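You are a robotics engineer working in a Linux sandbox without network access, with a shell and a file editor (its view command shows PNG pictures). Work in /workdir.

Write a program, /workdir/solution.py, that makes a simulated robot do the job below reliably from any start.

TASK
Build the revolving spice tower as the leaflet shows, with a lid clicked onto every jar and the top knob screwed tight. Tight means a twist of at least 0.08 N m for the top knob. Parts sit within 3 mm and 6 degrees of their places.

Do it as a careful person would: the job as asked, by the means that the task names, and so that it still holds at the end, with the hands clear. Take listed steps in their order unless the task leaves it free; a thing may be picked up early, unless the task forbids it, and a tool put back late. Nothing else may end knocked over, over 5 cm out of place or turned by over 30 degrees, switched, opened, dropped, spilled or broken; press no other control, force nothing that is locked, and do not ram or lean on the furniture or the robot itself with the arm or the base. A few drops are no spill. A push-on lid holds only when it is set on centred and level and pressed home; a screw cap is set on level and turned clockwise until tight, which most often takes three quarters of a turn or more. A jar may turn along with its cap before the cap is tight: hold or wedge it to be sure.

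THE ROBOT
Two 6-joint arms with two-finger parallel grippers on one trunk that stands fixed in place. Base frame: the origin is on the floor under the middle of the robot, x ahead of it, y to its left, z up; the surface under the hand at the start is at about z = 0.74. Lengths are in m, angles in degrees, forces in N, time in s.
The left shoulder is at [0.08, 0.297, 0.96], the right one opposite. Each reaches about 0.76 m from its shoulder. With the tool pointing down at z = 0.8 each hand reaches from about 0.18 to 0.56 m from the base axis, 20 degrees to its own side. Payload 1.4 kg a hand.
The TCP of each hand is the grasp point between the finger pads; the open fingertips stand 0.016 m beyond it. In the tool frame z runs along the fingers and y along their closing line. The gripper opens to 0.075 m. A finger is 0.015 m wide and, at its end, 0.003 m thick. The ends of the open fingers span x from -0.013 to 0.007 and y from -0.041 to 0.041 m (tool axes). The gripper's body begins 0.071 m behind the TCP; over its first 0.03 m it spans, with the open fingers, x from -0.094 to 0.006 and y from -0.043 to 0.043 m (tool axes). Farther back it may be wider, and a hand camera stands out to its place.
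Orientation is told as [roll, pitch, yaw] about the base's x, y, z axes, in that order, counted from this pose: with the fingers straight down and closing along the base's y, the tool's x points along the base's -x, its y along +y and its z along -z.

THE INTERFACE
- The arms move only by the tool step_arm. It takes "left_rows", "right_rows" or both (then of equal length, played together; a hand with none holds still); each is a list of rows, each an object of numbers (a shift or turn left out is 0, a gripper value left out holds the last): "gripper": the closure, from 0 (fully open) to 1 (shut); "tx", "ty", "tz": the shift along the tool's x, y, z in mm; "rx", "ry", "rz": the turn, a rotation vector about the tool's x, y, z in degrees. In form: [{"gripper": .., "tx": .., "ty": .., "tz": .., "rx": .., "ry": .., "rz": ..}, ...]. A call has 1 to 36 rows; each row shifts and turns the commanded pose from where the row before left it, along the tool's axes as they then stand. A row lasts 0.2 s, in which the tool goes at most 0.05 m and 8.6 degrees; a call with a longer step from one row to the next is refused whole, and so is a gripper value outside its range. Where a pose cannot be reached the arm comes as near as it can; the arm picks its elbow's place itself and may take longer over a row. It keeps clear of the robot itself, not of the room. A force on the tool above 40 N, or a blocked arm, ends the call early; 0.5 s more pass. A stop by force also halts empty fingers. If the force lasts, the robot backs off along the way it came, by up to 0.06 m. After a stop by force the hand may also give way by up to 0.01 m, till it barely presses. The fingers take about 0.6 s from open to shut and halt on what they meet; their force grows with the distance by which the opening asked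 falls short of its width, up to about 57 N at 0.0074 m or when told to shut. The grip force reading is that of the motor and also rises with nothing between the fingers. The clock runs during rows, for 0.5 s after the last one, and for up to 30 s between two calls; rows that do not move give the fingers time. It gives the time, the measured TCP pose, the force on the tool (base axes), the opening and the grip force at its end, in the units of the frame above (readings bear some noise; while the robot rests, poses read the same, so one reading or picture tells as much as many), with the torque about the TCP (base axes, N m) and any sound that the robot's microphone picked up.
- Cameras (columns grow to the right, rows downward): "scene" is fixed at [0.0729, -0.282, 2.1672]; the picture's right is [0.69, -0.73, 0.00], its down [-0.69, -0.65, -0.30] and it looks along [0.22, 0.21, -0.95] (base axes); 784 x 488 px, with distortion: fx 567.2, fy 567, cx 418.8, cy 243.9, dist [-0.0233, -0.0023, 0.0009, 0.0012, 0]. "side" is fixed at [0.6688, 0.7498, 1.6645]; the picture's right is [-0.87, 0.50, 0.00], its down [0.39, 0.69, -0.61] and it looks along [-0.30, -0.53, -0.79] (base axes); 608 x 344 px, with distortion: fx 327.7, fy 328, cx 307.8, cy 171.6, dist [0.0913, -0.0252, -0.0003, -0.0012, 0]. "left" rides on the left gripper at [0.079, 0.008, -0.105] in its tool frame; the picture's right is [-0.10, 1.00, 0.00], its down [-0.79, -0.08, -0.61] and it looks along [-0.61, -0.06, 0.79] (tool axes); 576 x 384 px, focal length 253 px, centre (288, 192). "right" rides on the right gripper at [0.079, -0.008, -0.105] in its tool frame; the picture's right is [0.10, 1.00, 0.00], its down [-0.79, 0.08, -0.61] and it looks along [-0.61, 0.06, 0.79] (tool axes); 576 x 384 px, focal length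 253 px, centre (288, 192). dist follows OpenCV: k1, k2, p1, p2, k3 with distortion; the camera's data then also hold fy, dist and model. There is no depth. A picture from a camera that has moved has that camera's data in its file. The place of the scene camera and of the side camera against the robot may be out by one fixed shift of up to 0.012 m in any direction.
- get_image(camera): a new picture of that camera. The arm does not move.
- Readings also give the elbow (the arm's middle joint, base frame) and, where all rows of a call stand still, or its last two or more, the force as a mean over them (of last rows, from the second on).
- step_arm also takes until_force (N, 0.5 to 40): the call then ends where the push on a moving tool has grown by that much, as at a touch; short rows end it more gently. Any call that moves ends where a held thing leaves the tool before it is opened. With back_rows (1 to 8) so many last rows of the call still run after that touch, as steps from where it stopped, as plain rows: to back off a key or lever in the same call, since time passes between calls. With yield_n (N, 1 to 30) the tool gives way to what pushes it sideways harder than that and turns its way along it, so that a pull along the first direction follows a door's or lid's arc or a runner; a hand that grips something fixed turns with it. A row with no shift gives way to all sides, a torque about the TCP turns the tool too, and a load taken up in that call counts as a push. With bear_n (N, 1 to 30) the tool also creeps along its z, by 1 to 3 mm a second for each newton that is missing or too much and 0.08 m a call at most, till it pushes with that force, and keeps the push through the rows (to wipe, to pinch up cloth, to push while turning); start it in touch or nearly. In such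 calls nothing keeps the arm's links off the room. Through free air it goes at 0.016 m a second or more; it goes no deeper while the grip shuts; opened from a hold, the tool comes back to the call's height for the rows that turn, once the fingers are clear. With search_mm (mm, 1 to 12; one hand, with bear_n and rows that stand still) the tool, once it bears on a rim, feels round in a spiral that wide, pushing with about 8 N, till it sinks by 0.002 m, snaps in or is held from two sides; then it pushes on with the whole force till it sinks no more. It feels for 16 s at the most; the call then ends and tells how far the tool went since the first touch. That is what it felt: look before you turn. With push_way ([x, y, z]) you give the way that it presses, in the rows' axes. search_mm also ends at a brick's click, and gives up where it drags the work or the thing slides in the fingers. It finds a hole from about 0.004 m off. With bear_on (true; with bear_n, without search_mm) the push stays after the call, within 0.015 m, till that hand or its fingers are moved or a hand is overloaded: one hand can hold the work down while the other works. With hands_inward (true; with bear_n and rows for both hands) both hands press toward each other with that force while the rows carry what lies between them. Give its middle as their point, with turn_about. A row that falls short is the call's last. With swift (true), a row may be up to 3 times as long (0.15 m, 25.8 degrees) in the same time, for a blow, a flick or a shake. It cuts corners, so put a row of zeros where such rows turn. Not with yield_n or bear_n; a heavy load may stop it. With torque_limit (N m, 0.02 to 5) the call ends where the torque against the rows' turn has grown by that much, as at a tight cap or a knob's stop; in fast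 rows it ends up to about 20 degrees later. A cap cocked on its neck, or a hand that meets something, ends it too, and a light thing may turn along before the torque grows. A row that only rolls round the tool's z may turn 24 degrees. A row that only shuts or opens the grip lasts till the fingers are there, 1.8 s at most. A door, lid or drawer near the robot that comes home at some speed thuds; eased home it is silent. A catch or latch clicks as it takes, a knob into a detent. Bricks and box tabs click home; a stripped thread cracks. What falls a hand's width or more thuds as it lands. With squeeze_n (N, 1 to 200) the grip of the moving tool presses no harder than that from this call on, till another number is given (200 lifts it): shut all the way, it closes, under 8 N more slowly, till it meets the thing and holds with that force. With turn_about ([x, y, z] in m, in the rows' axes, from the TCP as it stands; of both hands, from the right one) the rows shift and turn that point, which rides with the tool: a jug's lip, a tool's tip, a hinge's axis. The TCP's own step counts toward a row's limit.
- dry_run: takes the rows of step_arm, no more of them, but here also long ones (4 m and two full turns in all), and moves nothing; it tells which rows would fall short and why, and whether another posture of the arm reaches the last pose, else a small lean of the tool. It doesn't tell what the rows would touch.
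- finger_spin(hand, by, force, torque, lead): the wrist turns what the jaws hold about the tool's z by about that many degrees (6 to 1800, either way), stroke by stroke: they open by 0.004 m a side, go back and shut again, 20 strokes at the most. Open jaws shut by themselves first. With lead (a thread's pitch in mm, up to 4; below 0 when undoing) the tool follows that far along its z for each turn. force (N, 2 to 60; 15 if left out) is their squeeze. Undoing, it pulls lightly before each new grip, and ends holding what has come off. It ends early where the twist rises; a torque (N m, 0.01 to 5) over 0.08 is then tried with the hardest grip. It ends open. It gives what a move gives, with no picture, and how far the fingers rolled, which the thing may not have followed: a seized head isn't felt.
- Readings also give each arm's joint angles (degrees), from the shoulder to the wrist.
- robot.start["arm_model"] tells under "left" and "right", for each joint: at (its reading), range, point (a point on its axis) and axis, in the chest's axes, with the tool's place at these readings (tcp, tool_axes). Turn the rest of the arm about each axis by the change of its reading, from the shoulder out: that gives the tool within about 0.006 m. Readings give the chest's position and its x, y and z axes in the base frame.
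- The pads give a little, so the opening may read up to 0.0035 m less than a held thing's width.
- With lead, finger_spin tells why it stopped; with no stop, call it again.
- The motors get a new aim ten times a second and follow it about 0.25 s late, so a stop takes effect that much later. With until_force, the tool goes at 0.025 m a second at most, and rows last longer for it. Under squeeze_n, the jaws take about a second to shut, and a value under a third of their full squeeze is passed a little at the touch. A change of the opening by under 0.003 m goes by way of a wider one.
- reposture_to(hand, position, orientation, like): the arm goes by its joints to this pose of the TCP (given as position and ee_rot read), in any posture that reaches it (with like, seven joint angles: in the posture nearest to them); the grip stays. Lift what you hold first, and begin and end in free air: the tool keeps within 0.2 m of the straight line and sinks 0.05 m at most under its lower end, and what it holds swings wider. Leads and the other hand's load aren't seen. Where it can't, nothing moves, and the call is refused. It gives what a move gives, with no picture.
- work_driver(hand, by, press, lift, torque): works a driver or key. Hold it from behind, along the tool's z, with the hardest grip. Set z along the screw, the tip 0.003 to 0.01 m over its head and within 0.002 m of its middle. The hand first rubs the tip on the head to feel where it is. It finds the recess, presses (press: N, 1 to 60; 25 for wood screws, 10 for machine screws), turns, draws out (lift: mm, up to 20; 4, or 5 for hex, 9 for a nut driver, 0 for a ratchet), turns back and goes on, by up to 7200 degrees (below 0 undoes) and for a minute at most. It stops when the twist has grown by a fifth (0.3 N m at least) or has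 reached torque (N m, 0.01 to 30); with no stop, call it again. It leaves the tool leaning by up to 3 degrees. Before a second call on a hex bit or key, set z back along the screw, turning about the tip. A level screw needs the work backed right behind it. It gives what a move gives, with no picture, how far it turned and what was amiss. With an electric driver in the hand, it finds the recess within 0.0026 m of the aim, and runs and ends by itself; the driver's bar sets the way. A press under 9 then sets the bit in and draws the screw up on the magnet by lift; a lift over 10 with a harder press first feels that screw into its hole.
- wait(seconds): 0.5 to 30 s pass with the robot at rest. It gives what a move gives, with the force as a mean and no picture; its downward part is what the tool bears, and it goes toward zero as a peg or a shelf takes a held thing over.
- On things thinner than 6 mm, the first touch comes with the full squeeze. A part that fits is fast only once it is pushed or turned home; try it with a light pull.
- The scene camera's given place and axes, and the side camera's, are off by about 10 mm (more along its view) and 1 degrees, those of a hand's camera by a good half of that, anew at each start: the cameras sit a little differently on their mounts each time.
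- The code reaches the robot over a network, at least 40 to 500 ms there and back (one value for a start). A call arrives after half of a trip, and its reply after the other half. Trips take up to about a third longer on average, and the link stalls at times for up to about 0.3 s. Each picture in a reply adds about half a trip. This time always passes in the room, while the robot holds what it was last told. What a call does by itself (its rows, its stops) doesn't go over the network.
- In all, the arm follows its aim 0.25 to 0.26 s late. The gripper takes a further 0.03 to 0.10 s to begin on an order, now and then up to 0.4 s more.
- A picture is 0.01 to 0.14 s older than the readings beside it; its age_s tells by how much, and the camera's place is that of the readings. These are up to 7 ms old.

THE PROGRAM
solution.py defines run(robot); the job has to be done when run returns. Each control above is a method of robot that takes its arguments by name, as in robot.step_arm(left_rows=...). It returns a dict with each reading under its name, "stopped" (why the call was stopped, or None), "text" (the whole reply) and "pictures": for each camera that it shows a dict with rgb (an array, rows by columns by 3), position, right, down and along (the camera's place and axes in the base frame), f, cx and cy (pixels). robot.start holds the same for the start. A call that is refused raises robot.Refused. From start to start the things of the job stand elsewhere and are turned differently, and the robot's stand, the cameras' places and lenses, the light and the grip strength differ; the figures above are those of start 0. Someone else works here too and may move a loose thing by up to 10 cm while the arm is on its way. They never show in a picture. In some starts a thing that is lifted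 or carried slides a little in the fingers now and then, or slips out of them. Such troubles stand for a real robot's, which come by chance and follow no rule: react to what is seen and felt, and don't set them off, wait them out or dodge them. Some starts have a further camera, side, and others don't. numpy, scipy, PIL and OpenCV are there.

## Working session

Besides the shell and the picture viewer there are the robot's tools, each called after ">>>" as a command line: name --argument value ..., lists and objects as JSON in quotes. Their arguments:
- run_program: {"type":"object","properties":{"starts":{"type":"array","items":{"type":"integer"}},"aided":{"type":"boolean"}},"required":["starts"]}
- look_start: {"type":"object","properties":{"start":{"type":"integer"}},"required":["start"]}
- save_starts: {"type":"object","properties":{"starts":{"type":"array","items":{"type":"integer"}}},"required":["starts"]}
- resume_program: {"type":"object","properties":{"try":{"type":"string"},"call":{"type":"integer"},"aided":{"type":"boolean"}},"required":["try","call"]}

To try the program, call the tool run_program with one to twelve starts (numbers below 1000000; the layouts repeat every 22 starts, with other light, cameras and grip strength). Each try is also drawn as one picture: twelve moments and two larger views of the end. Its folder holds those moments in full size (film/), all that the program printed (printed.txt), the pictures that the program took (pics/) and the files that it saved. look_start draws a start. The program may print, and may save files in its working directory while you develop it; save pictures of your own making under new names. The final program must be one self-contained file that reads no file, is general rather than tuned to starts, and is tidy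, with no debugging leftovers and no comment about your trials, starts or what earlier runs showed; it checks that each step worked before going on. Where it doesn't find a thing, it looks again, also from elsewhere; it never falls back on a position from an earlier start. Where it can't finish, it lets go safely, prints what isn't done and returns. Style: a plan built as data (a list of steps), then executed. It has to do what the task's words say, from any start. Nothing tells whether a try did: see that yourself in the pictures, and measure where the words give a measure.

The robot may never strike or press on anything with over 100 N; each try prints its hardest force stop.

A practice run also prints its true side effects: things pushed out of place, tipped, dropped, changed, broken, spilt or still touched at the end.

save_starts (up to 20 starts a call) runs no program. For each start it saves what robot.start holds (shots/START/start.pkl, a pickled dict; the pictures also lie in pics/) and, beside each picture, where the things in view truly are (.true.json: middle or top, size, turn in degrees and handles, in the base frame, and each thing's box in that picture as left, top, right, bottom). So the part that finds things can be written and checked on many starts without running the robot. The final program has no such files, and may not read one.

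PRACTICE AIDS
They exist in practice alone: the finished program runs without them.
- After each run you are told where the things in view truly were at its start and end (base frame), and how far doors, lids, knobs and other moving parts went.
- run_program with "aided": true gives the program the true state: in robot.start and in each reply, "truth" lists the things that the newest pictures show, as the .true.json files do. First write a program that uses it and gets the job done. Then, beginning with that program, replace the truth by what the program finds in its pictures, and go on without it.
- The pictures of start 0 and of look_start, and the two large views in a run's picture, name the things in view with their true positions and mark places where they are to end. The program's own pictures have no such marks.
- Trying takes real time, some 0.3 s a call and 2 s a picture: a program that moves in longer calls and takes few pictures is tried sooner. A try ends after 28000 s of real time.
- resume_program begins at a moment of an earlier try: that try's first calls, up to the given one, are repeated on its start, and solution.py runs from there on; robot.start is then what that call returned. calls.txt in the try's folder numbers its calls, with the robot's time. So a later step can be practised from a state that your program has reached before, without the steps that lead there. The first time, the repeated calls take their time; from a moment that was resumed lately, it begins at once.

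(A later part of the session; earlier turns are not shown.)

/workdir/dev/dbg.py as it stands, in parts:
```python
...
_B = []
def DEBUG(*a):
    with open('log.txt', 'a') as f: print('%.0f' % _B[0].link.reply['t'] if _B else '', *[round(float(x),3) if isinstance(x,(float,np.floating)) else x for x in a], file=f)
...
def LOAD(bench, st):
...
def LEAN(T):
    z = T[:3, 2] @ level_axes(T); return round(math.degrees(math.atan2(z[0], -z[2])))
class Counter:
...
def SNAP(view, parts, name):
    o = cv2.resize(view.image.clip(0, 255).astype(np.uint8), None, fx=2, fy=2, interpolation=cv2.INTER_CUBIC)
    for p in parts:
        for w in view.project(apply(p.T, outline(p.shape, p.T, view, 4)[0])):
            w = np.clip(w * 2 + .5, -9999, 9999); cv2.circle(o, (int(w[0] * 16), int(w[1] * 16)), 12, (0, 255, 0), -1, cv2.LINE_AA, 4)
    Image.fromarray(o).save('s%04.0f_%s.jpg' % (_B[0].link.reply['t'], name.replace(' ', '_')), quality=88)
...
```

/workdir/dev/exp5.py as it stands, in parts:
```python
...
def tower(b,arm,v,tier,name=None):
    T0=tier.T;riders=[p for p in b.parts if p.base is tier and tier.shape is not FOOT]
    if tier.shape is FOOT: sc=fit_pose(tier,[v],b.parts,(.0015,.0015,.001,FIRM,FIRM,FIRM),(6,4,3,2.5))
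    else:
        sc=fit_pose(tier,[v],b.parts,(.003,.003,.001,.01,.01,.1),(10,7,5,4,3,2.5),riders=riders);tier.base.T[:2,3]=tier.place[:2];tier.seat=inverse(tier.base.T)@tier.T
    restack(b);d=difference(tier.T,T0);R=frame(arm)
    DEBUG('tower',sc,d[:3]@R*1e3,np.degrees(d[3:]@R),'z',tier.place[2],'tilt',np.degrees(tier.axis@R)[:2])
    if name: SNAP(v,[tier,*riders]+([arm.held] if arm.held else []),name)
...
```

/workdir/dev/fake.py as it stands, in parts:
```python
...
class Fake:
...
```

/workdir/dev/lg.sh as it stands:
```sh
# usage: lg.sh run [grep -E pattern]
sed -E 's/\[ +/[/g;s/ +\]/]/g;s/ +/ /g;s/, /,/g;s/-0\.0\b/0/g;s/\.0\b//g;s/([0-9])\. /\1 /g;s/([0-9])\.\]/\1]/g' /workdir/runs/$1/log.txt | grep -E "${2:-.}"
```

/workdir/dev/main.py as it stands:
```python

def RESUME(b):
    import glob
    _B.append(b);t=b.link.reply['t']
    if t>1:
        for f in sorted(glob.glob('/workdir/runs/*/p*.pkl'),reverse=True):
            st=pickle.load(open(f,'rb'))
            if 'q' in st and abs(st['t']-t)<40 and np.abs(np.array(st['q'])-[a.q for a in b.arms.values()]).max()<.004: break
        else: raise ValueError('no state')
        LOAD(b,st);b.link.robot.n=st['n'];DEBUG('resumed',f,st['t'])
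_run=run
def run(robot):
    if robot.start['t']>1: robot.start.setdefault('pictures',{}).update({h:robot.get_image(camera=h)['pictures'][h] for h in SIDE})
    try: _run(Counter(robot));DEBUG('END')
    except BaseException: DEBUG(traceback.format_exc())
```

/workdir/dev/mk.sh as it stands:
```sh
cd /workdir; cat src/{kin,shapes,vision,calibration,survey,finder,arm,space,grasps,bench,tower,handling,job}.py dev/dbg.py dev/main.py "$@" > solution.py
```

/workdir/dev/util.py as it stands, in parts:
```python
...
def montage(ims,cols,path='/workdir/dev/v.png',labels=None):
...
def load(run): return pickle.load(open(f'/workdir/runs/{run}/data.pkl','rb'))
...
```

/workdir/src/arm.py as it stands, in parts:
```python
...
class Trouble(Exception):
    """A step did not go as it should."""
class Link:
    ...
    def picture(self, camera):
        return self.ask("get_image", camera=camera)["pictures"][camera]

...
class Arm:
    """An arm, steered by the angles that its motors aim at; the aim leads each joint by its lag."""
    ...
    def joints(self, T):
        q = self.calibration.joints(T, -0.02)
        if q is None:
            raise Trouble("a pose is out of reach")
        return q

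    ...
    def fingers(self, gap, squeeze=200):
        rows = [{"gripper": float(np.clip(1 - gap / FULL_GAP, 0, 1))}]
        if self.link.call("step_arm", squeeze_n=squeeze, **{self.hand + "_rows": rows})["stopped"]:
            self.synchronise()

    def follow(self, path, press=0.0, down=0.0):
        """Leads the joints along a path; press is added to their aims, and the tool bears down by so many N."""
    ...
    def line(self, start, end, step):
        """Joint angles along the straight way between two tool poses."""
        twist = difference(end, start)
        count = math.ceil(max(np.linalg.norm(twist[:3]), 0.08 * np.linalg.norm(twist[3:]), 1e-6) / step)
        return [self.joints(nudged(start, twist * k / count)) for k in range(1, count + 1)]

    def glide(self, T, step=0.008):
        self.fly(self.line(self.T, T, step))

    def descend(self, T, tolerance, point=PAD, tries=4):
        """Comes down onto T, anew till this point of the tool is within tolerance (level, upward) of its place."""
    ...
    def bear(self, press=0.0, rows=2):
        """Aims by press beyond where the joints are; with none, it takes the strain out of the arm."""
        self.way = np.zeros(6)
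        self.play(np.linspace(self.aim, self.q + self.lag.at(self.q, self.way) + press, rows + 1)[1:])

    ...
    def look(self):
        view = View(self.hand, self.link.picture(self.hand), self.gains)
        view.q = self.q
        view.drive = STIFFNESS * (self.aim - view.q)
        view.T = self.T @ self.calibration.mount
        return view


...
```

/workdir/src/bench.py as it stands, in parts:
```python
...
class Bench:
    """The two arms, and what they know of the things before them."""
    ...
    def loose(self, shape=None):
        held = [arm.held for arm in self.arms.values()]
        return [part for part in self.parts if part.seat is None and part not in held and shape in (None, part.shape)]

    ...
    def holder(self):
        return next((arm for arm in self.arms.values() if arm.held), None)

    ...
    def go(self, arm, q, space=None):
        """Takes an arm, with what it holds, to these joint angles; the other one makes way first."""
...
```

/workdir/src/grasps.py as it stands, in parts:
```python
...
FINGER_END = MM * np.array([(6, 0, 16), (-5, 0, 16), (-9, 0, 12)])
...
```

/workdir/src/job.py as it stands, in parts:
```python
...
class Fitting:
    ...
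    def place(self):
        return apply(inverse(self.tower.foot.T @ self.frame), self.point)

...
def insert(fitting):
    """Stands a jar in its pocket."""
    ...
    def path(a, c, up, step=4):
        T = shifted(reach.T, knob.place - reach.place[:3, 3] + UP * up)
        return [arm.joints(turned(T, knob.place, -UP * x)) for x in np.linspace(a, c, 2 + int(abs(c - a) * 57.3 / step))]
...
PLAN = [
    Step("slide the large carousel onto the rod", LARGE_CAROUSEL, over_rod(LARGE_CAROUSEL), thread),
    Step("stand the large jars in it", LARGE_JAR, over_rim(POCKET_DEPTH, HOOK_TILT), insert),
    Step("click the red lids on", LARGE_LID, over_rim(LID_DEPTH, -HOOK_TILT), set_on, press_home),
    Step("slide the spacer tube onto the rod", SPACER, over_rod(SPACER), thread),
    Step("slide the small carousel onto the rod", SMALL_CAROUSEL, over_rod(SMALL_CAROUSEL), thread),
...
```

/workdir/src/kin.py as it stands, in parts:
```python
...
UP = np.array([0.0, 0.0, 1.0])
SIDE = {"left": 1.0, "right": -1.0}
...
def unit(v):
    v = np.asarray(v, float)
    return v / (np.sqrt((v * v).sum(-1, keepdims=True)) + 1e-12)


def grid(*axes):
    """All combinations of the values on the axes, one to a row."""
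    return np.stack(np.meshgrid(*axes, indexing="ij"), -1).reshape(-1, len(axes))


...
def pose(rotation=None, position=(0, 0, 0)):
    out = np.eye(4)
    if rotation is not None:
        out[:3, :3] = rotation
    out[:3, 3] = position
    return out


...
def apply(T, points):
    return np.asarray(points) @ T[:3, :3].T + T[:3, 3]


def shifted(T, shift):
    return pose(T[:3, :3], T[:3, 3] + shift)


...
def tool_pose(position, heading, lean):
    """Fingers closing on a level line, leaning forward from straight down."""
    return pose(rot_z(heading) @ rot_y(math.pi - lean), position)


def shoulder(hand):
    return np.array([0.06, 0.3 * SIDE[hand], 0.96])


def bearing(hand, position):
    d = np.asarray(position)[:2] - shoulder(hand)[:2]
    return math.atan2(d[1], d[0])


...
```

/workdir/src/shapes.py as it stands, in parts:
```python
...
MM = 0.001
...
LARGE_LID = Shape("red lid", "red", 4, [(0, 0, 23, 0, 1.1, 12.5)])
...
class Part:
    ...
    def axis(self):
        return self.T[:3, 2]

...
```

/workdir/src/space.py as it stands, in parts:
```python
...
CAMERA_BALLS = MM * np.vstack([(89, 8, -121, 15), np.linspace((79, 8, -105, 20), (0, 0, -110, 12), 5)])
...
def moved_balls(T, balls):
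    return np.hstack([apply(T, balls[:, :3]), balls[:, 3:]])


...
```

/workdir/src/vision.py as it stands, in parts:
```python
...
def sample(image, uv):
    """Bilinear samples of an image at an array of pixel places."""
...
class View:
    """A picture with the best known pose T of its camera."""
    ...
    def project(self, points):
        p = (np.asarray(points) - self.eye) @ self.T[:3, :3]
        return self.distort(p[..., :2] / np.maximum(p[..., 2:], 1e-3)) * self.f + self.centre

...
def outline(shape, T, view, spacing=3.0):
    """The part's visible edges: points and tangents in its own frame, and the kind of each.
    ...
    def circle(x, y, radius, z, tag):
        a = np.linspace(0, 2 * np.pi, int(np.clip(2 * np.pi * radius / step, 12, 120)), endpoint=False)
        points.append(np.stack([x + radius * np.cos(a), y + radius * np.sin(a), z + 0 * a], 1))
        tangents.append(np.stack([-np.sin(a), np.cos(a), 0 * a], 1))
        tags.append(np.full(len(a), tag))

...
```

```bash
cd /workdir && cat > dev/top.py <<'EOF'
import sys;sys.path.insert(0,'/workdir/dev')
from fake import *
from util import montage
ims=[];Ls=list(map(int,sys.argv[1:]))
for L in Ls:
    pic=pickle.load(open(f'/workdir/shots/{L}/start.pkl','rb'))['pictures']['scene'];v=View('scene',pic,1)
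    xs,ys=np.arange(.9,.5,-.002),np.arange(.7,-.75,-.002)
    P=grid(xs,ys,[.748]).reshape(len(xs),len(ys),3);im=sample(v.image,v.project(P)).clip(0,255).astype(np.uint8)
    d=np.minimum(*[np.linalg.norm(P[...,:2]-shoulder(h)[:2],axis=-1) for h in SIDE]);im[np.abs(d-.69)<.001]=(0,255,0);ims.append(im)
montage(ims,2,labels=[str(L) for L in Ls])
EOF
python dev/top.py 14 4 9 19 20 17
```

```text
(no output)
```

View /workdir/dev/v.png

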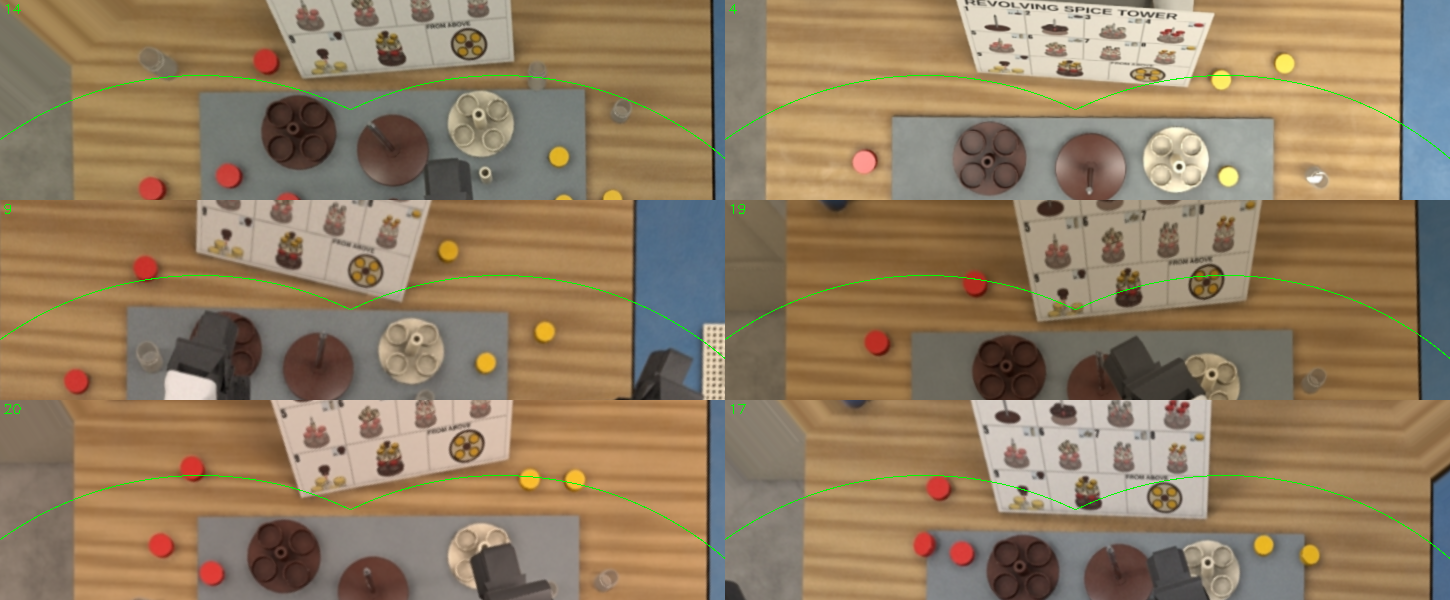

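```bash
cd /workdir && cat > dev/exp7.py <<'EOF'

def execute(tower, step):
    if step is not PLAN[0]: return
    bench=tower.bench; arm=bench.arms['left']; link=bench.link
    lid=min(bench.loose(LARGE_LID),key=lambda p:np.linalg.norm(p.place[:2]-(.57,.424)))
    def where():
        link.picture('left'); t=min((t for t in link.robot.truth if 'lid' in t['name']),key=lambda t:np.linalg.norm(np.array(t['centre'])-lid.middle)); return np.array(t['centre'])
    spot=np.array([.56,.52,.74]); h=bearing('left',spot)
    for lean in (40,62,76):
        R=tool_pose((0,0,0),h,math.radians(lean))[:3,:3]; T=pose(R,spot-UP*(FINGER_END@R[2]).min())
        try:
            bench.go(arm,arm.joints(shifted(T,UP*.1))); arm.fingers(.05)
            cam=moved_balls(T,CAMERA_BALLS); z0=max(.74-(cam[:,2]-cam[:,3]).min(),0)
            arm.glide(shifted(T,UP*(z0+.01)))
            for dz in (0,-.006,-.012,-.018,-.024)[:3 if lean==40 else 5]:
                arm.follow([arm.joints(shifted(T,UP*(z0+dz+k))) for k in (.004,.002,0)])
                A=arm.T; cam=moved_balls(A,CAMERA_BALLS)
                DEBUG('lean',lean,dz*1e3,LEAN(A),'tip',(apply(A,FINGER_END)[:,2].min()-.74)*1e3,'cam',((cam[:,2]-cam[:,3])[:2]-.74)*1e3,link.reply['left_force'])
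            SNAP(bench.look(arm),[], 'lean%d'%lean)
            for c in link.robot.start['pictures']:
                if c=='side': link.picture(c)
            arm.bear(); arm.glide(shifted(T,UP*.1))
        except Trouble as t: DEBUG('T',t)
    inward=unit((shoulder('left')-lid.place)*(1,1,0)); h=bearing('left',lid.place)
    for lean,force,way in ((20,2,1),(20,6,1),(48,3,1)):
        R=tool_pose((0,0,0),h,math.radians(lean))[:3,:3]; T=pose(R,lid.place+UP*.0125-R@FINGER_END[0]-inward*.008)
        bench.go(arm,arm.joints(shifted(T,UP*.04))); a=where(); arm.fingers(0); arm.glide(T,.005)
        arm.follow([arm.joints(T)]*2+arm.line(T,shifted(T,inward*.018),.002),down=force); f=link.reply['left_force']
        arm.bear(); arm.glide(shifted(arm.T,UP*.04)); b=where(); lid.T=shifted(lid.T,b-a); DEBUG('drag',lean,force,(b-a)*1e3,f)
    for off,squeeze in ((9,6),(12,6),(14,6),(12,200),(16,6),(18,6)):
        R=tool_pose((0,0,0),h,math.radians(48))[:3,:3]; T=pose(R,lid.place+inward*off*MM-(R@FINGER_END[1])*(1,1,0)+UP*(.001-(R@FINGER_END[0])[2]))
        arm.fingers(.056); bench.go(arm,arm.joints(shifted(T,UP*.04))); a=where(); arm.descend(T,(.001,.0015)); arm.fingers(0,squeeze); g=arm.gap
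        SNAP(bench.look(arm),[lid],'pinch')
        arm.follow(arm.line(T,shifted(T,inward*.012),.003)); g2=arm.gap; arm.fingers(.056); arm.glide(shifted(arm.T,UP*.04)); b=where(); lid.T=shifted(lid.T,b-a)
        DEBUG('pinch',off,squeeze,g*1e3,g2*1e3,(b-a)*1e3)
    raise Trouble('done')
EOF
bash dev/mk.sh dev/exp7.py; grep "saved p01" runs/019_start48/log.txt
```

```text
76 === saved p01 call 41
```

>>> resume_program --try "019_start48" --call 41 --aided true

```text
start 48: the program ran to its end; ended at 295 s after 137 calls; force stops 0; side effects: none; picture: runs/020_start48/film.png
truly, at the start (base frame, m): spice tower foot middle [0.56, -0.026, 0.838], turned 158.0 degrees; large carousel middle [0.578, 0.175, 0.764], turned -90.0 degrees; large spice jar middle [0.335, 0.022, 0.767], turned 37.0 degrees; large spice jar middle [0.323, 0.114, 0.767], turned 1.0 degrees; large spice jar middle [0.317, 0.23, 0.767], turned 40.0 degrees; large spice jar middle [0.419, 0.428, 0.767], turned -158.0 degrees; small carousel middle [0.578, -0.195, 0.78], turned -90.0 degrees; small spice jar middle [0.339, -0.156, 0.767], turned 109.0 degrees; small spice jar middle [0.328, -0.227, 0.763], turned 31.0 degrees; small spice jar middle [0.405, -0.488, 0.763], turned 38.0 degrees; small spice jar middle [0.546, -0.472, 0.763], turned -106.0 degrees; spacer tube middle [0.471, -0.21, 0.776], turned -1.0 degrees; large spice jar lid middle [0.435, 0.122, 0.755], turned 0.0 degrees; large spice jar lid middle [0.57, 0.424, 0.746], turned 2.0 degrees; large spice jar lid middle [0.432, 0.229, 0.755], turned -100.0 degrees; large spice jar lid middle [0.401, 0.31, 0.755], turned 157.0 degrees
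truly, at the end (base frame, m): spice tower foot middle [0.56, -0.026, 0.838], turned 158.0 degrees; large carousel middle [0.578, 0.175, 0.764], turned -90.0 degrees; large spice jar middle [0.335, 0.022, 0.767], turned 37.0 degrees; large spice jar middle [0.323, 0.114, 0.767], turned 1.0 degrees; large spice jar middle [0.317, 0.23, 0.767], turned 40.0 degrees; large spice jar middle [0.418, 0.429, 0.767], turned -158.0 degrees; small carousel middle [0.578, -0.195, 0.78], turned -90.0 degrees; small spice jar middle [0.339, -0.156, 0.767], turned 109.0 degrees; small spice jar middle [0.328, -0.227, 0.763], turned 31.0 degrees; small spice jar middle [0.405, -0.488, 0.763], turned 38.0 degrees; small spice jar middle [0.546, -0.472, 0.763], turned -106.0 degrees; spacer tube middle [0.471, -0.21, 0.776], turned -1.0 degrees; large spice jar lid middle [0.435, 0.122, 0.755], turned 0.0 degrees; large spice jar lid middle [0.689, 0.457, 0.746], turned -179.0 degrees; large spice jar lid middle [0.432, 0.229, 0.755], turned -100.0 degrees; large spice jar lid middle [0.401, 0.31, 0.755], turned 157.0 degrees
Stopped, since done.
Not done: slide the large carousel onto the rod; stand the large jars in it; click the red lids on; slide the spacer tube onto the rod; slide the small carousel onto the rod; stand the small jars in it; click the yellow lids on; screw the top knob tight.
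```

```bash
cd /workdir; r=$(ls -t runs | head -1); echo $r; bash dev/lg.sh $r | cut -c1-150
```

```text
020_start48
76 resumed /workdir/runs/019_start48/p01.pkl 75.7
87 lean 40 0 40 tip 2.26 cam [37.99 27.26] [-0.2,0.4,2.3]
89 lean 40 -6 40 tip 2.413 cam [38.01 27.3] [-1.2,-1.2,4.4]
90 lean 40 -12 40 tip 2.623 cam [38.11 27.41] [-5.9,-2.1,7.9]
102 lean 62 0 62 tip 27.257 cam [3.89 0.13] [-1.8,-2,1.6]
104 lean 62 -6 62 tip 20.033 cam [-3.23 -7] [-3.7,-0.8,1]
106 lean 62 -12 62 tip 20.812 cam [-3.03 -6.72] [-3.3,-1.7,4.5]
107 lean 62 -18 62 tip 20.928 cam [-2.76 -6.47] [-6.2,-1.5,9.8]
109 lean 62 -24 62 tip 20.757 cam [-2.94 -6.65] [-9.8,-4.4,16.7]
120 lean 76 0 76 tip 63.136 cam [1.37 2.13] [-1.3,-1.1,1.3]
122 lean 76 -6 76 tip 60.609 cam [-1.64 -0.83] [-2.9,-1.1,4.3]
123 lean 76 -12 76 tip 61.498 cam [-1.56 -0.65] [-7.8,-2.2,11.7]
125 lean 76 -18 77 tip 62.983 cam [-1.43 -0.36] [-8.3,-4.1,15]
126 lean 76 -24 77 tip 63.251 cam [-1.46 -0.35] [-12.5,-5.8,22.7]
145 drag 20 2 [-8 -3 0] [5.1,1.6,1]
157 drag 20 6 [-6 -1 0] [4.1,1.6,2.5]
170 drag 48 3 [0 0 0] [3.1,1.1,1.7]
177 descend [[0.7,0.7,1.1]]
185 pinch 9 6 43.5 43.5 [-9 -3 0]
194 descend [[-0.3,1.2,1.1],[-0.5,0.3,1.3]]
202 pinch 12 6 41.8 41.6 [-12 -2 0]
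217 descend [[2.2,-0.2,2.1],[0.6,-0.4,1.7],[-2,-0.5,1.2],[-1.7,-1.5,1.4]]
227 pinch 14 6 0 0 [14 1 0]
243 descend [[-1.7,0.9,1.5],[1.7,1,1.6],[-2.6,1,1.4],[0.8,1.1,1.2]]
250 pinch 12 200 0 0 [101 33 0]
263 descend [[-0.3,-1.3,1.3],[-0.6,-1,1.1],[0.3,-0.8,1.1]]
272 pinch 16 6 0 0 [17 3 0]
278 descend [[-0.5,-0.1,1.2]]
288 pinch 18 6 0 0 [22 5 0]
295 END
```

```bash
cd /workdir
cat > dev/dumps.py <<'EOF'
import sys,glob;sys.path.insert(0,'/workdir/dev')
from fake import *
import fake
fake.DUMPING=False
LOG=[];fake.DEBUG=lambda *a:LOG.append(a)
_b=Bench(Counter(Fake()));fake._B[:]=[_b]
def load(f):
    b=_b;st=pickle.load(open(f,'rb'));LOAD(b,st)
    v=View.__new__(View);v.__dict__.update(st['view']);v.image=cv2.imdecode(v.image,1).astype(np.float32)/.7;v.free=cv2.imdecode(v.free,0).astype(np.float32)
    Arm.T=property(lambda a:st['tool']);b.look=lambda arm:v;b.link.robot.truth=st['truth'];b.link.reply=dict(b.link.reply,t=st['t']);LOG.clear()
    return b,v,st
def draw(view,parts,box=(200,90,400,290),sc=2,cols=((0,255,0),(255,0,255),(0,200,255))):
    o=cv2.resize(view.image.clip(0,255).astype(np.uint8),None,fx=sc,fy=sc,interpolation=cv2.INTER_CUBIC)
    for group,c in zip(parts,cols):
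        for p in group if isinstance(group,list) else [group]:
            for w in view.project(apply(p.T,outline(p.shape,p.T,view,4)[0])):
                w=np.clip((w+.5)*sc-.5,-9999,9999);cv2.circle(o,(int(w[0]*16),int(w[1]*16)),12,c,-1,cv2.LINE_AA,4)
    return o[int(box[1]*sc):int(box[3]*sc),int(box[0]*sc):int(box[2]*sc)]
EOF
cat > dev/h2.py <<'EOF'
from dumps import *
# true in-hand motion between consecutive looks, from truth in the tool frame
for d in sorted(glob.glob('/workdir/runs/%s_*'%sys.argv[1])):
    last=None;out=[];n=0;E=[]
    for f in sorted(glob.glob(d+'/d*_held.pkl')):
        b,v,st=load(f);p=b.holder.held
        ts=[t for t in st['truth'] if np.linalg.norm(np.array(t['centre'])-p.middle)<.035 and abs(max(t['size'])-max(2*p.shape.radius,p.shape.height))<.003]
        if not ts: continue
        t=min(ts,key=lambda t:np.linalg.norm(np.array(t['centre'])-p.middle));e=(np.array(t['centre'])-p.middle)*1e3;E.append(e);n+=1
        out.append((f[-14:-9],p.shape.name,e,t['tilt'],math.degrees(math.acos(min(1,p.axis[2])))))
    m=np.median(E,0);print(d[-7:],n,len(glob.glob(d+'/d*_held.pkl')),m.round(1),np.std(E,0).round(1))
    for f,s,e,a,c in out:
        if np.abs(e-m).max()>4.5 or abs(a-c)>4: print('   ',f,s,(e-m).round(),a,round(c))
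EOF
cd dev; python h2.py 019
```

```text
start44 31 51 [ 4.6 -3.9  0.3] [1.1 0.8 0.7]
    d0555 spacer tube [ 1.  1. -0.] 180 1
    d0571 spacer tube [ 0. -1.  0.] 179 0
start45 36 51 [ 7.3 -2.9 -0.7] [1.4 1.8 1.8]
    d0444 large jar [-0. -5.  0.] 90 90
    d0662 red lid [1. 2. 5.] 7 12
start47 33 45 [-1.   0.2  0.1] [1.3 1.  0.9]
start48 32 39 [ 1.5  0.2 -0.2] [0.9 0.6 0.8]
start54 33 43 [-1.9  3.5 -0.3] [3.2 1.9 1. ]
    d0415 red lid [-8. -1. -1.] 0 1
    d0473 red lid [-6. -4.  0.] 1 0
    d0530 red lid [-6. -2.  1.] 0 1
    d0594 red lid [3. 0. 4.] 3 12
    d0846 small jar [ 5. -1.  1.] 0 0
    d0910 small jar [7. 4. 0.] 0 0
start58 32 32 [-2.1  9.2  1. ] [4.7 2.9 1.6]
    d0162 large jar [-1. -5. -5.] 1 1
    d0218 large jar [-6. -0. -1.] 1 1
    d0452 large jar [-9.  6. -1.] 1 1
    d0457 large jar [ 6. -5.  1.] 10 12
    d0468 large jar [ 6. -5.  1.] 2 1
    d0498 large jar [ 5. -5.  2.] 10 12
    d0508 large jar [ 6. -4.  0.] 3 0
    d0520 large jar [ 6. -4. -0.] 3 1
    d0531 large jar [ 5. -6. -0.] 4 1
    d0542 large jar [ 6. -4.  1.] 3 1
    d0575 large jar [-8.  2. -1.] 1 0
    d0699 red lid [-11.  -0.   1.] 0 0
    d0811 red lid [-6.  0.  1.] 0 0
    d0813 red lid [-5. -0.  1.] 0 0
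```

```bash
cd /workdir && wc -l src/*.py dev/dbg.py dev/main.py && cat dev/mk.sh && ls runs | tail -30
```

```text
   247 src/arm.py
   202 src/bench.py
   100 src/calibration.py
   255 src/finder.py
   175 src/grasps.py
   173 src/handling.py
   312 src/job.py
   173 src/kin.py
    81 src/shapes.py
   130 src/space.py
   250 src/survey.py
   150 src/tower.py
   192 src/vision.py
    59 dev/dbg.py
    15 dev/main.py
  2514 total
cd /workdir; cat src/{kin,shapes,vision,calibration,survey,finder,arm,space,grasps,bench,tower,handling,job}.py dev/dbg.py dev/main.py "$@" > solution.py
012_start22
012_start23
012_start3
012_start32
013_start32
014_start32
015_start32
016_start22
016_start23
016_start3
016_start32
017_start22
017_start23
017_start24
017_start25
017_start3
017_start32
018_start22
018_start23
018_start24
018_start26
018_start32
018_start36
019_start44
019_start45
019_start47
019_start48
019_start54
019_start58
020_start48
```

```bash
cd /workdir && cat src/job.py
```

```text
# ---------------------------------------------------------------- fitting parts together

HOOK_TILT, HOOK_AHEAD = math.radians(12), 0.006
TIGHT = 0.08


class Fitting:
    """A held part above its seat. Places are told from the seat: ahead of the hand, to its left, and up."""

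    def __init__(self, tower, arm, way):
        self.tower, self.bench, self.arm, self.part = tower, tower.bench, arm, arm.held
        self.seat, stop = berth(tower, arm, self.part, way, present_grasp(arm), False)
        self.reach, self.clear = stop.reach(), way[-1][0][2]
        if self.reach is None:
            put_aside(self.bench, arm)
            raise Trouble(f"the {self.part.shape.name} cannot be built in as it is held")
        self.frame = inverse(tower.foot.T) @ self.reach.place
        self.bench.go(arm, arm.joints(self.reach.above))
        self.bench.link.sounds.clear()
        self.look()

    def look(self):
        view = self.bench.see_held(self.arm)
        if np.linalg.norm(difference(present_grasp(self.arm)[0].T, self.reach.grasp.T) * (1, 1, 1, 0.06, 0.06, 0.06)) > 0.006:
            raise Trouble(f"the {self.part.shape.name} has slid in the fingers")
        self.tower.confirm(view)
        SNAP(view, [self.tower.foot, *self.tower.riders, self.part], "above " + self.part.shape.name)

    def tool(self, ahead=0.0, up=0.0, tilt=0.0, spin=0.0):
        change = pose(rot_z(spin) @ rot_y(-tilt), (ahead, 0, up))
        return self.tower.foot.T @ self.frame @ change @ present_grasp(self.arm)[0].T

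    @property
    def axes(self):
        return (self.tower.foot.T @ self.frame)[:3, :3]

    @property
    def point(self):
        return apply(self.arm.T, self.arm.hold[:3, 3])

    @property
    def place(self):
        return apply(inverse(self.tower.foot.T @ self.frame), self.point)

    def withdraw(self):
        self.arm.bear()
        self.arm.feel(self.arm.T, shifted(self.arm.T, UP * (self.clear - self.place[2])), 0.005)

    def attempts(self, *offsets):
        """How far ahead to aim at each attempt; between two of them the part is lifted and looked at."""
        for count, offset in enumerate(offsets):
            if count:
                self.withdraw()
                self.look()
            yield offset * MM
        raise Trouble(f"the {self.part.shape.name} does not go into its place")

    def hook(self, offset, depth, tilt):
        """Dips the tilted part's low edge behind the rim, draws it back till it catches and so centres, and
        rights it. Tells how far it has then sunk below the rim.
        """
        arm, ahead = self.arm, HOOK_AHEAD + offset
        arm.glide(self.tool(ahead, depth + 0.022, tilt))
        slope = arm.rates(self.point)[2] @ arm.swinging(self.point, self.axes[:, 0])
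        arm.descend(self.tool(ahead, depth + 0.001 + slope * HOOK_AHEAD, tilt), (0.004, 0.0025), arm.hold[:3, 3])
        log = [round(slope, 2), ((self.place - UP * depth) * 1e3).round(1)]
        for _ in range(2):
            arm.bear(arm.swinging(self.point, self.axes @ ((offset - 0.008, 0, 0) - self.place)), 5)
            log.append(((self.place - UP * depth) * 1e3).round(1))
            if self.place[0] < offset + 0.001:
                break
        if abs(self.place[0] - offset + 0.001) > 0.0052:
            DEBUG("hook", *log, "no catch")
            return 0
        righted = self.tool(self.place[0] / 2, depth - 0.006)
        arm.follow(arm.line(arm.T, righted, 0.002), arm.swinging(self.point, -0.005 * self.axes[:, 0]))
        DEBUG("hook", *log, "->", ((self.place - UP * depth) * 1e3).round(1))
        return (depth - self.place[2]) * (np.linalg.norm(self.place[:2]) < 0.007)

    def finish(self):
        """Lets go, and looks that the part has stayed in its place."""
        part, others = self.part, self.bench.space(self.part).parts
        let_go(self.reach)
        self.tower.add(part, self.seat)
        view = self.bench.look(self.arm)
        part.fast = part.shape in JARS and self.bench.link.clicked
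        self.tower.see(view)
        probe = Part(part.shape, part.T)
        score = fit_pose(probe, [view], others, (0.001, 0.001, 0.005, 0.1, 0.1, FIRM), (6, 4, 3, 2.5))
        DEBUG("placed", part.shape.name, score, (difference(probe.T, part.T) * [1e3, 1e3, 1e3, 57.3, 57.3, 57.3]).round(1)[2:5])
        SNAP(view, [probe], "placed " + part.shape.name)


def insert(fitting):
    """Stands a jar in its pocket."""
    arm = fitting.arm
    for offset in fitting.attempts(0, 0, -2, 2, 0):
        if fitting.hook(offset, POCKET_DEPTH, HOOK_TILT) > 0.0005:
            arm.feel(arm.T, shifted(arm.T, -UP * min(fitting.place[2] + 0.001, 0.009)), 0.0012, 0.0007)
            DEBUG("down", (fitting.place * 1e3).round(1))
            if fitting.place[2] < 0.0055:
                return


def set_on(fitting):
    """Sets a lid on its jar and presses it down."""
    for offset in fitting.attempts(-0.5, -2.5, 1.5, -4.5):
        if fitting.hook(offset, LID_DEPTH, -HOOK_TILT) > 0.0025 or fitting.bench.link.clicked:
            fitting.arm.press(fitting.point, (5, 10))
            return


def press_home(tower, lid):
    """Presses with the fingertips on the middle of a lid that has not clicked yet."""
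    point, link = lid.place + UP * lid.shape.height, tower.bench.link
    reach = touch(tower.bench, lid, point)
    reach.arm.press(point, (4, 10, 15, 20))
    lid.fast = link.clicked
    reach.arm.glide(reach.above)
    if not lid.fast:
        raise Trouble(f"the {lid.shape.name} has not clicked")


def thread(fitting):
    """Slips a part over the rod and slides it down to its seat."""
    arm, seat = fitting.arm, fitting.seat[2, 3]
    top, step = ROD_TOP - seat, ROD_SHOULDER - seat
    for offset in fitting.attempts(-1.5, -4, 1.5, -7, 4.5):
        arm.descend(fitting.tool(offset, top + 0.004), (0.002, 0.003), arm.hold[:3, 3])
        arm.feel(fitting.tool(offset, top + 0.004), fitting.tool(offset, step + 0.002), 0.003)
        log = [((fitting.place - UP * step) * 1e3).round(1)]
        for sway in (0.001, 0.0013, 0.0016, 0.002):
            ahead, left, up = fitting.place
            if not step - 0.009 < up < top - 0.002 or math.hypot(ahead - offset, left) > 0.0045:
                break
            arm.feel(fitting.tool(offset, up), fitting.tool(offset, up - 0.01), 0.0008, sway)
            log.append(((fitting.place - UP * step) * 1e3).round(1))
        DEBUG("stud", *log)
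        ahead, left, up = fitting.place
        if up < step - 0.006 and math.hypot(ahead - offset, left) < 0.0045:
            break
    arm.fingers(0, 5)
    with contextlib.suppress(Trouble):
        for _ in range(10):
            arm.feel(fitting.tool(ahead / 2, up), fitting.tool(ahead / 2, max(up - 0.04, -0.002)), 0.004, 0.0008)
            before, up = up, fitting.place[2]
            if not 0.003 < up < before - 0.001:
                break
    DEBUG("slid", _, (fitting.place * 1e3).round(1))


def start_thread(fitting):
    """Sets the knob on the stud, feels that the stud holds it from both sides, and gives it a first turn."""
    arm, top = fitting.arm, ROD_TOP - ROD_SHOULDER
    for offset in fitting.attempts(-1, -3, 1, -5, 3, -7, 5):
        arm.descend(fitting.tool(offset, top + 0.003), (0.0015, 0.003), arm.hold[:3, 3])
        for sink, sway in ((0.005, 0.001), (0.004, 0.0015), (0.004, 0.002)):
            up = fitting.place[2]
            arm.feel(fitting.tool(offset, up), fitting.tool(offset, up - sink), 0.0004, sway)
        sides = []
        for way in (1, -1):
            arm.bear(arm.swinging(fitting.point, way * 0.008 * fitting.axes[:, 1]), 4)
            sides.append(fitting.place[1])
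        arm.bear()
        DEBUG("knob", offset * 1e3, (fitting.place * 1e3).round(1), np.ptp(sides) * 1e3)
        if np.ptp(sides) < 0.003 and (up := fitting.place[2]) < top - 0.001:
            break
    turn = arm.line(fitting.tool(fitting.place[0], up), fitting.tool(fitting.place[0], up, spin=-FIRST_TURN), 0.005)
    arm.follow(turn, down=2)


def tighten(tower, knob):
    bench, link = tower.bench, tower.bench.link
    stops = [Stop(arm, bench.space(knob, tower.foot), knob.T, [grasp for grasp in grasps(KNOB) if grasp.cost < 1],
                  [(0, pose(rot_z(spin))) for spin in np.radians(np.linspace(half, -half, 5))] + [(UP * 0.04, pose(rot_z(-math.radians(half))))],
                  -half / 15 + 0.6 * (arm is not bench.out)) for arm in bench.arms.values() for half in (30, 45, 60)]
    reach = easiest(stops)
    arm = reach.arm
    sweep = np.linalg.norm(difference(reach.poses[0], reach.poses[-2])[3:])
    DEBUG("tighten", arm.hand, LEAN(reach.T), math.degrees(sweep))
    bench.go(arm, arm.joints(reach.above)); arm.fingers(reach.gap); tower.see(bench.look(arm))
    def path(a, c, up, step=4):
        T = shifted(reach.T, knob.place - reach.place[:3, 3] + UP * up)
        return [arm.joints(turned(T, knob.place, -UP * x)) for x in np.linspace(a, c, 2 + int(abs(c - a) * 57.3 / step))]
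    mz = lambda: link.reply[arm.hand + "_moment"][2]
    up, total, extra = .0062 - FIRST_TURN / 6283, 0, 0
    arm.glide(arm.calibration.tool(path(sweep, sweep, up)[0]))
    for k in range(45):
        up = max(.0062 - total / 6283, 0)
        arm.follow(path(sweep, 0, up, 7)); arm.fingers(0, 4 + 2 * extra); log = []
        cuts = np.linspace(0, sweep, 5 if total > 4.6 * 6.28 else 2)
        for a, c in zip(cuts, cuts[1:]):
            arm.follow(path(a, c, up), down=1.5); log.append(mz())
        total += sweep; g = arm.gap
        arm.bear(); arm.fingers(reach.gap)
        DEBUG("turn", round(total / 6.283, 2), log, g * 1e3)
        if k % 4 == 0 or total > 5.3 * 6.28:
            v = bench.look(arm); T0 = tower.foot.T; tower.see(v, .02, 44); probe = Part(KNOB, shifted(knob.T, UP * up))
            sc = slide_to_match(probe, [v], [], np.outer(np.arange(-5, 8, .25) * MM, UP)); DEBUG("height", sc, (probe.place - knob.place)[2] * 1e3)
            if total > 5.3 * 6.28: TRUTH(bench, "foot")
            if abs(difference(tower.foot.T, T0)[5]) > .2: break
        extra += total > 6.5 * 6.283
        if extra > 5: break
    for squeeze, gap, down in ((10, reach.gap, 0), (10, 0, 0), (20, 0, 0), (20, 0, 6), (10, reach.gap, 0)):
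        arm.fingers(reach.gap); arm.glide(arm.calibration.tool(path(sweep / 2, 0, 0)[0])); arm.fingers(gap, squeeze); log = []
        for a in range(3):
            arm.follow(path(sweep / 2 + a * .06, sweep / 2 + a * .06 + .06, 0, 1), down=down); log.append(mz())
        arm.bear(); DEBUG("test", squeeze, gap, down, log); TRUTH(bench, "foot")
    arm.glide(shifted(arm.T, UP * .04)); knob.fast = True


FIRST_TURN = math.radians(25)


def over_rod(shape):
    return [(0, np.eye(4)), (UP * (ROD_TOP + 0.022 - ROD_SEATS[shape]), np.eye(4))]


def over_rim(depth, tilt):
    return [(0, np.eye(4)), (UP * depth, pose(rot_y(-tilt), (HOOK_AHEAD, 0, 0))), (UP * (depth + 0.035), pose(rot_y(-tilt)))]


# ---------------------------------------------------------------- the job

# A step builds in every part of one shape: fit brings a held part along its way to its seat, fasten makes it fast.
Step = collections.namedtuple("Step", "text shape way fit fasten", defaults=[None])

PLAN = [
    Step("slide the large carousel onto the rod", LARGE_CAROUSEL, over_rod(LARGE_CAROUSEL), thread),
    Step("stand the large jars in it", LARGE_JAR, over_rim(POCKET_DEPTH, HOOK_TILT), insert),
    Step("click the red lids on", LARGE_LID, over_rim(LID_DEPTH, -HOOK_TILT), set_on, press_home),
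    Step("slide the spacer tube onto the rod", SPACER, over_rod(SPACER), thread),
    Step("slide the small carousel onto the rod", SMALL_CAROUSEL, over_rod(SMALL_CAROUSEL), thread),
    Step("stand the small jars in it", SMALL_JAR, over_rim(POCKET_DEPTH, HOOK_TILT), insert),
    Step("click the yellow lids on", SMALL_LID, over_rim(LID_DEPTH, -HOOK_TILT), set_on, press_home),
    Step("screw the top knob tight", KNOB, [(0, pose(rot_z(-FIRST_TURN))), *over_rod(KNOB)], start_thread, tighten),
]
PATIENCE = 5


def done(tower, step):
    return sum(part.fast or not step.fasten for part in tower.built(step.shape)) == step.shape.count


def advance(tower, step):
    """Builds in one more part of a step, or makes one fast."""
    bench = tower.bench
    if not bench.parts:
        return bench.survey()
    if not tower.built(FOOT):
        return tower.found()
    SAVE(bench, "p%02d" % len(tower.built()) + "_" * os.path.exists("p%02d.pkl" % len(tower.built())))
    for part in tower.built(step.shape):
        if step.fasten and not part.fast:
            return step.fasten(tower, part)
    fitting = Fitting(tower, bench.holder or fetch(tower, step.shape, step.way), step.way)
    try:
        step.fit(fitting)
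    except Trouble:
        if not bench.link.clicked:
            fitting.withdraw()
            raise
    return fitting.finish()


def recover(bench, afresh):
    """Gives up a part that has left the fingers and, to begin afresh, puts down one that has not."""
    arm = bench.holder
    if arm and not holds(arm):
        arm.held.T = arm.T @ arm.hold
        lose(bench, arm)
    elif arm and afresh:
        put_aside(bench, arm)


def execute(tower, step):
    """Works at a step till it is done, or till too many attempts in a row have failed."""
    failures = 0
    while not done(tower, step):
        try:
            recover(tower.bench, failures % 3 == 2)
            advance(tower, step)
            failures = 0
        except Trouble as trouble:
            DEBUG("TROUBLE", trouble, [f.name for f in traceback.extract_tb(trouble.__traceback__)][2:])
            if (failures := failures + 1) > PATIENCE:
                raise


def stand_down(bench):
    """Puts down whatever is held and takes the hands clear of the work."""
    for _ in range(3):
        with contextlib.suppress(Trouble):
            recover(bench, True)
            bench.park()
            return


def run(robot):
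    bench = Bench(robot)
    tower = Tower(bench)
    RESUME(bench)
    try:
        for step in PLAN:
            execute(tower, step)
    except Trouble as trouble:
        print(f"Stopped, since {trouble}.")
    finally:
        stand_down(bench)
    left = [step.text for step in PLAN if not done(tower, step)]
    print("Not done: " + "; ".join(left) + "." if left else "The spice tower is built.")
```

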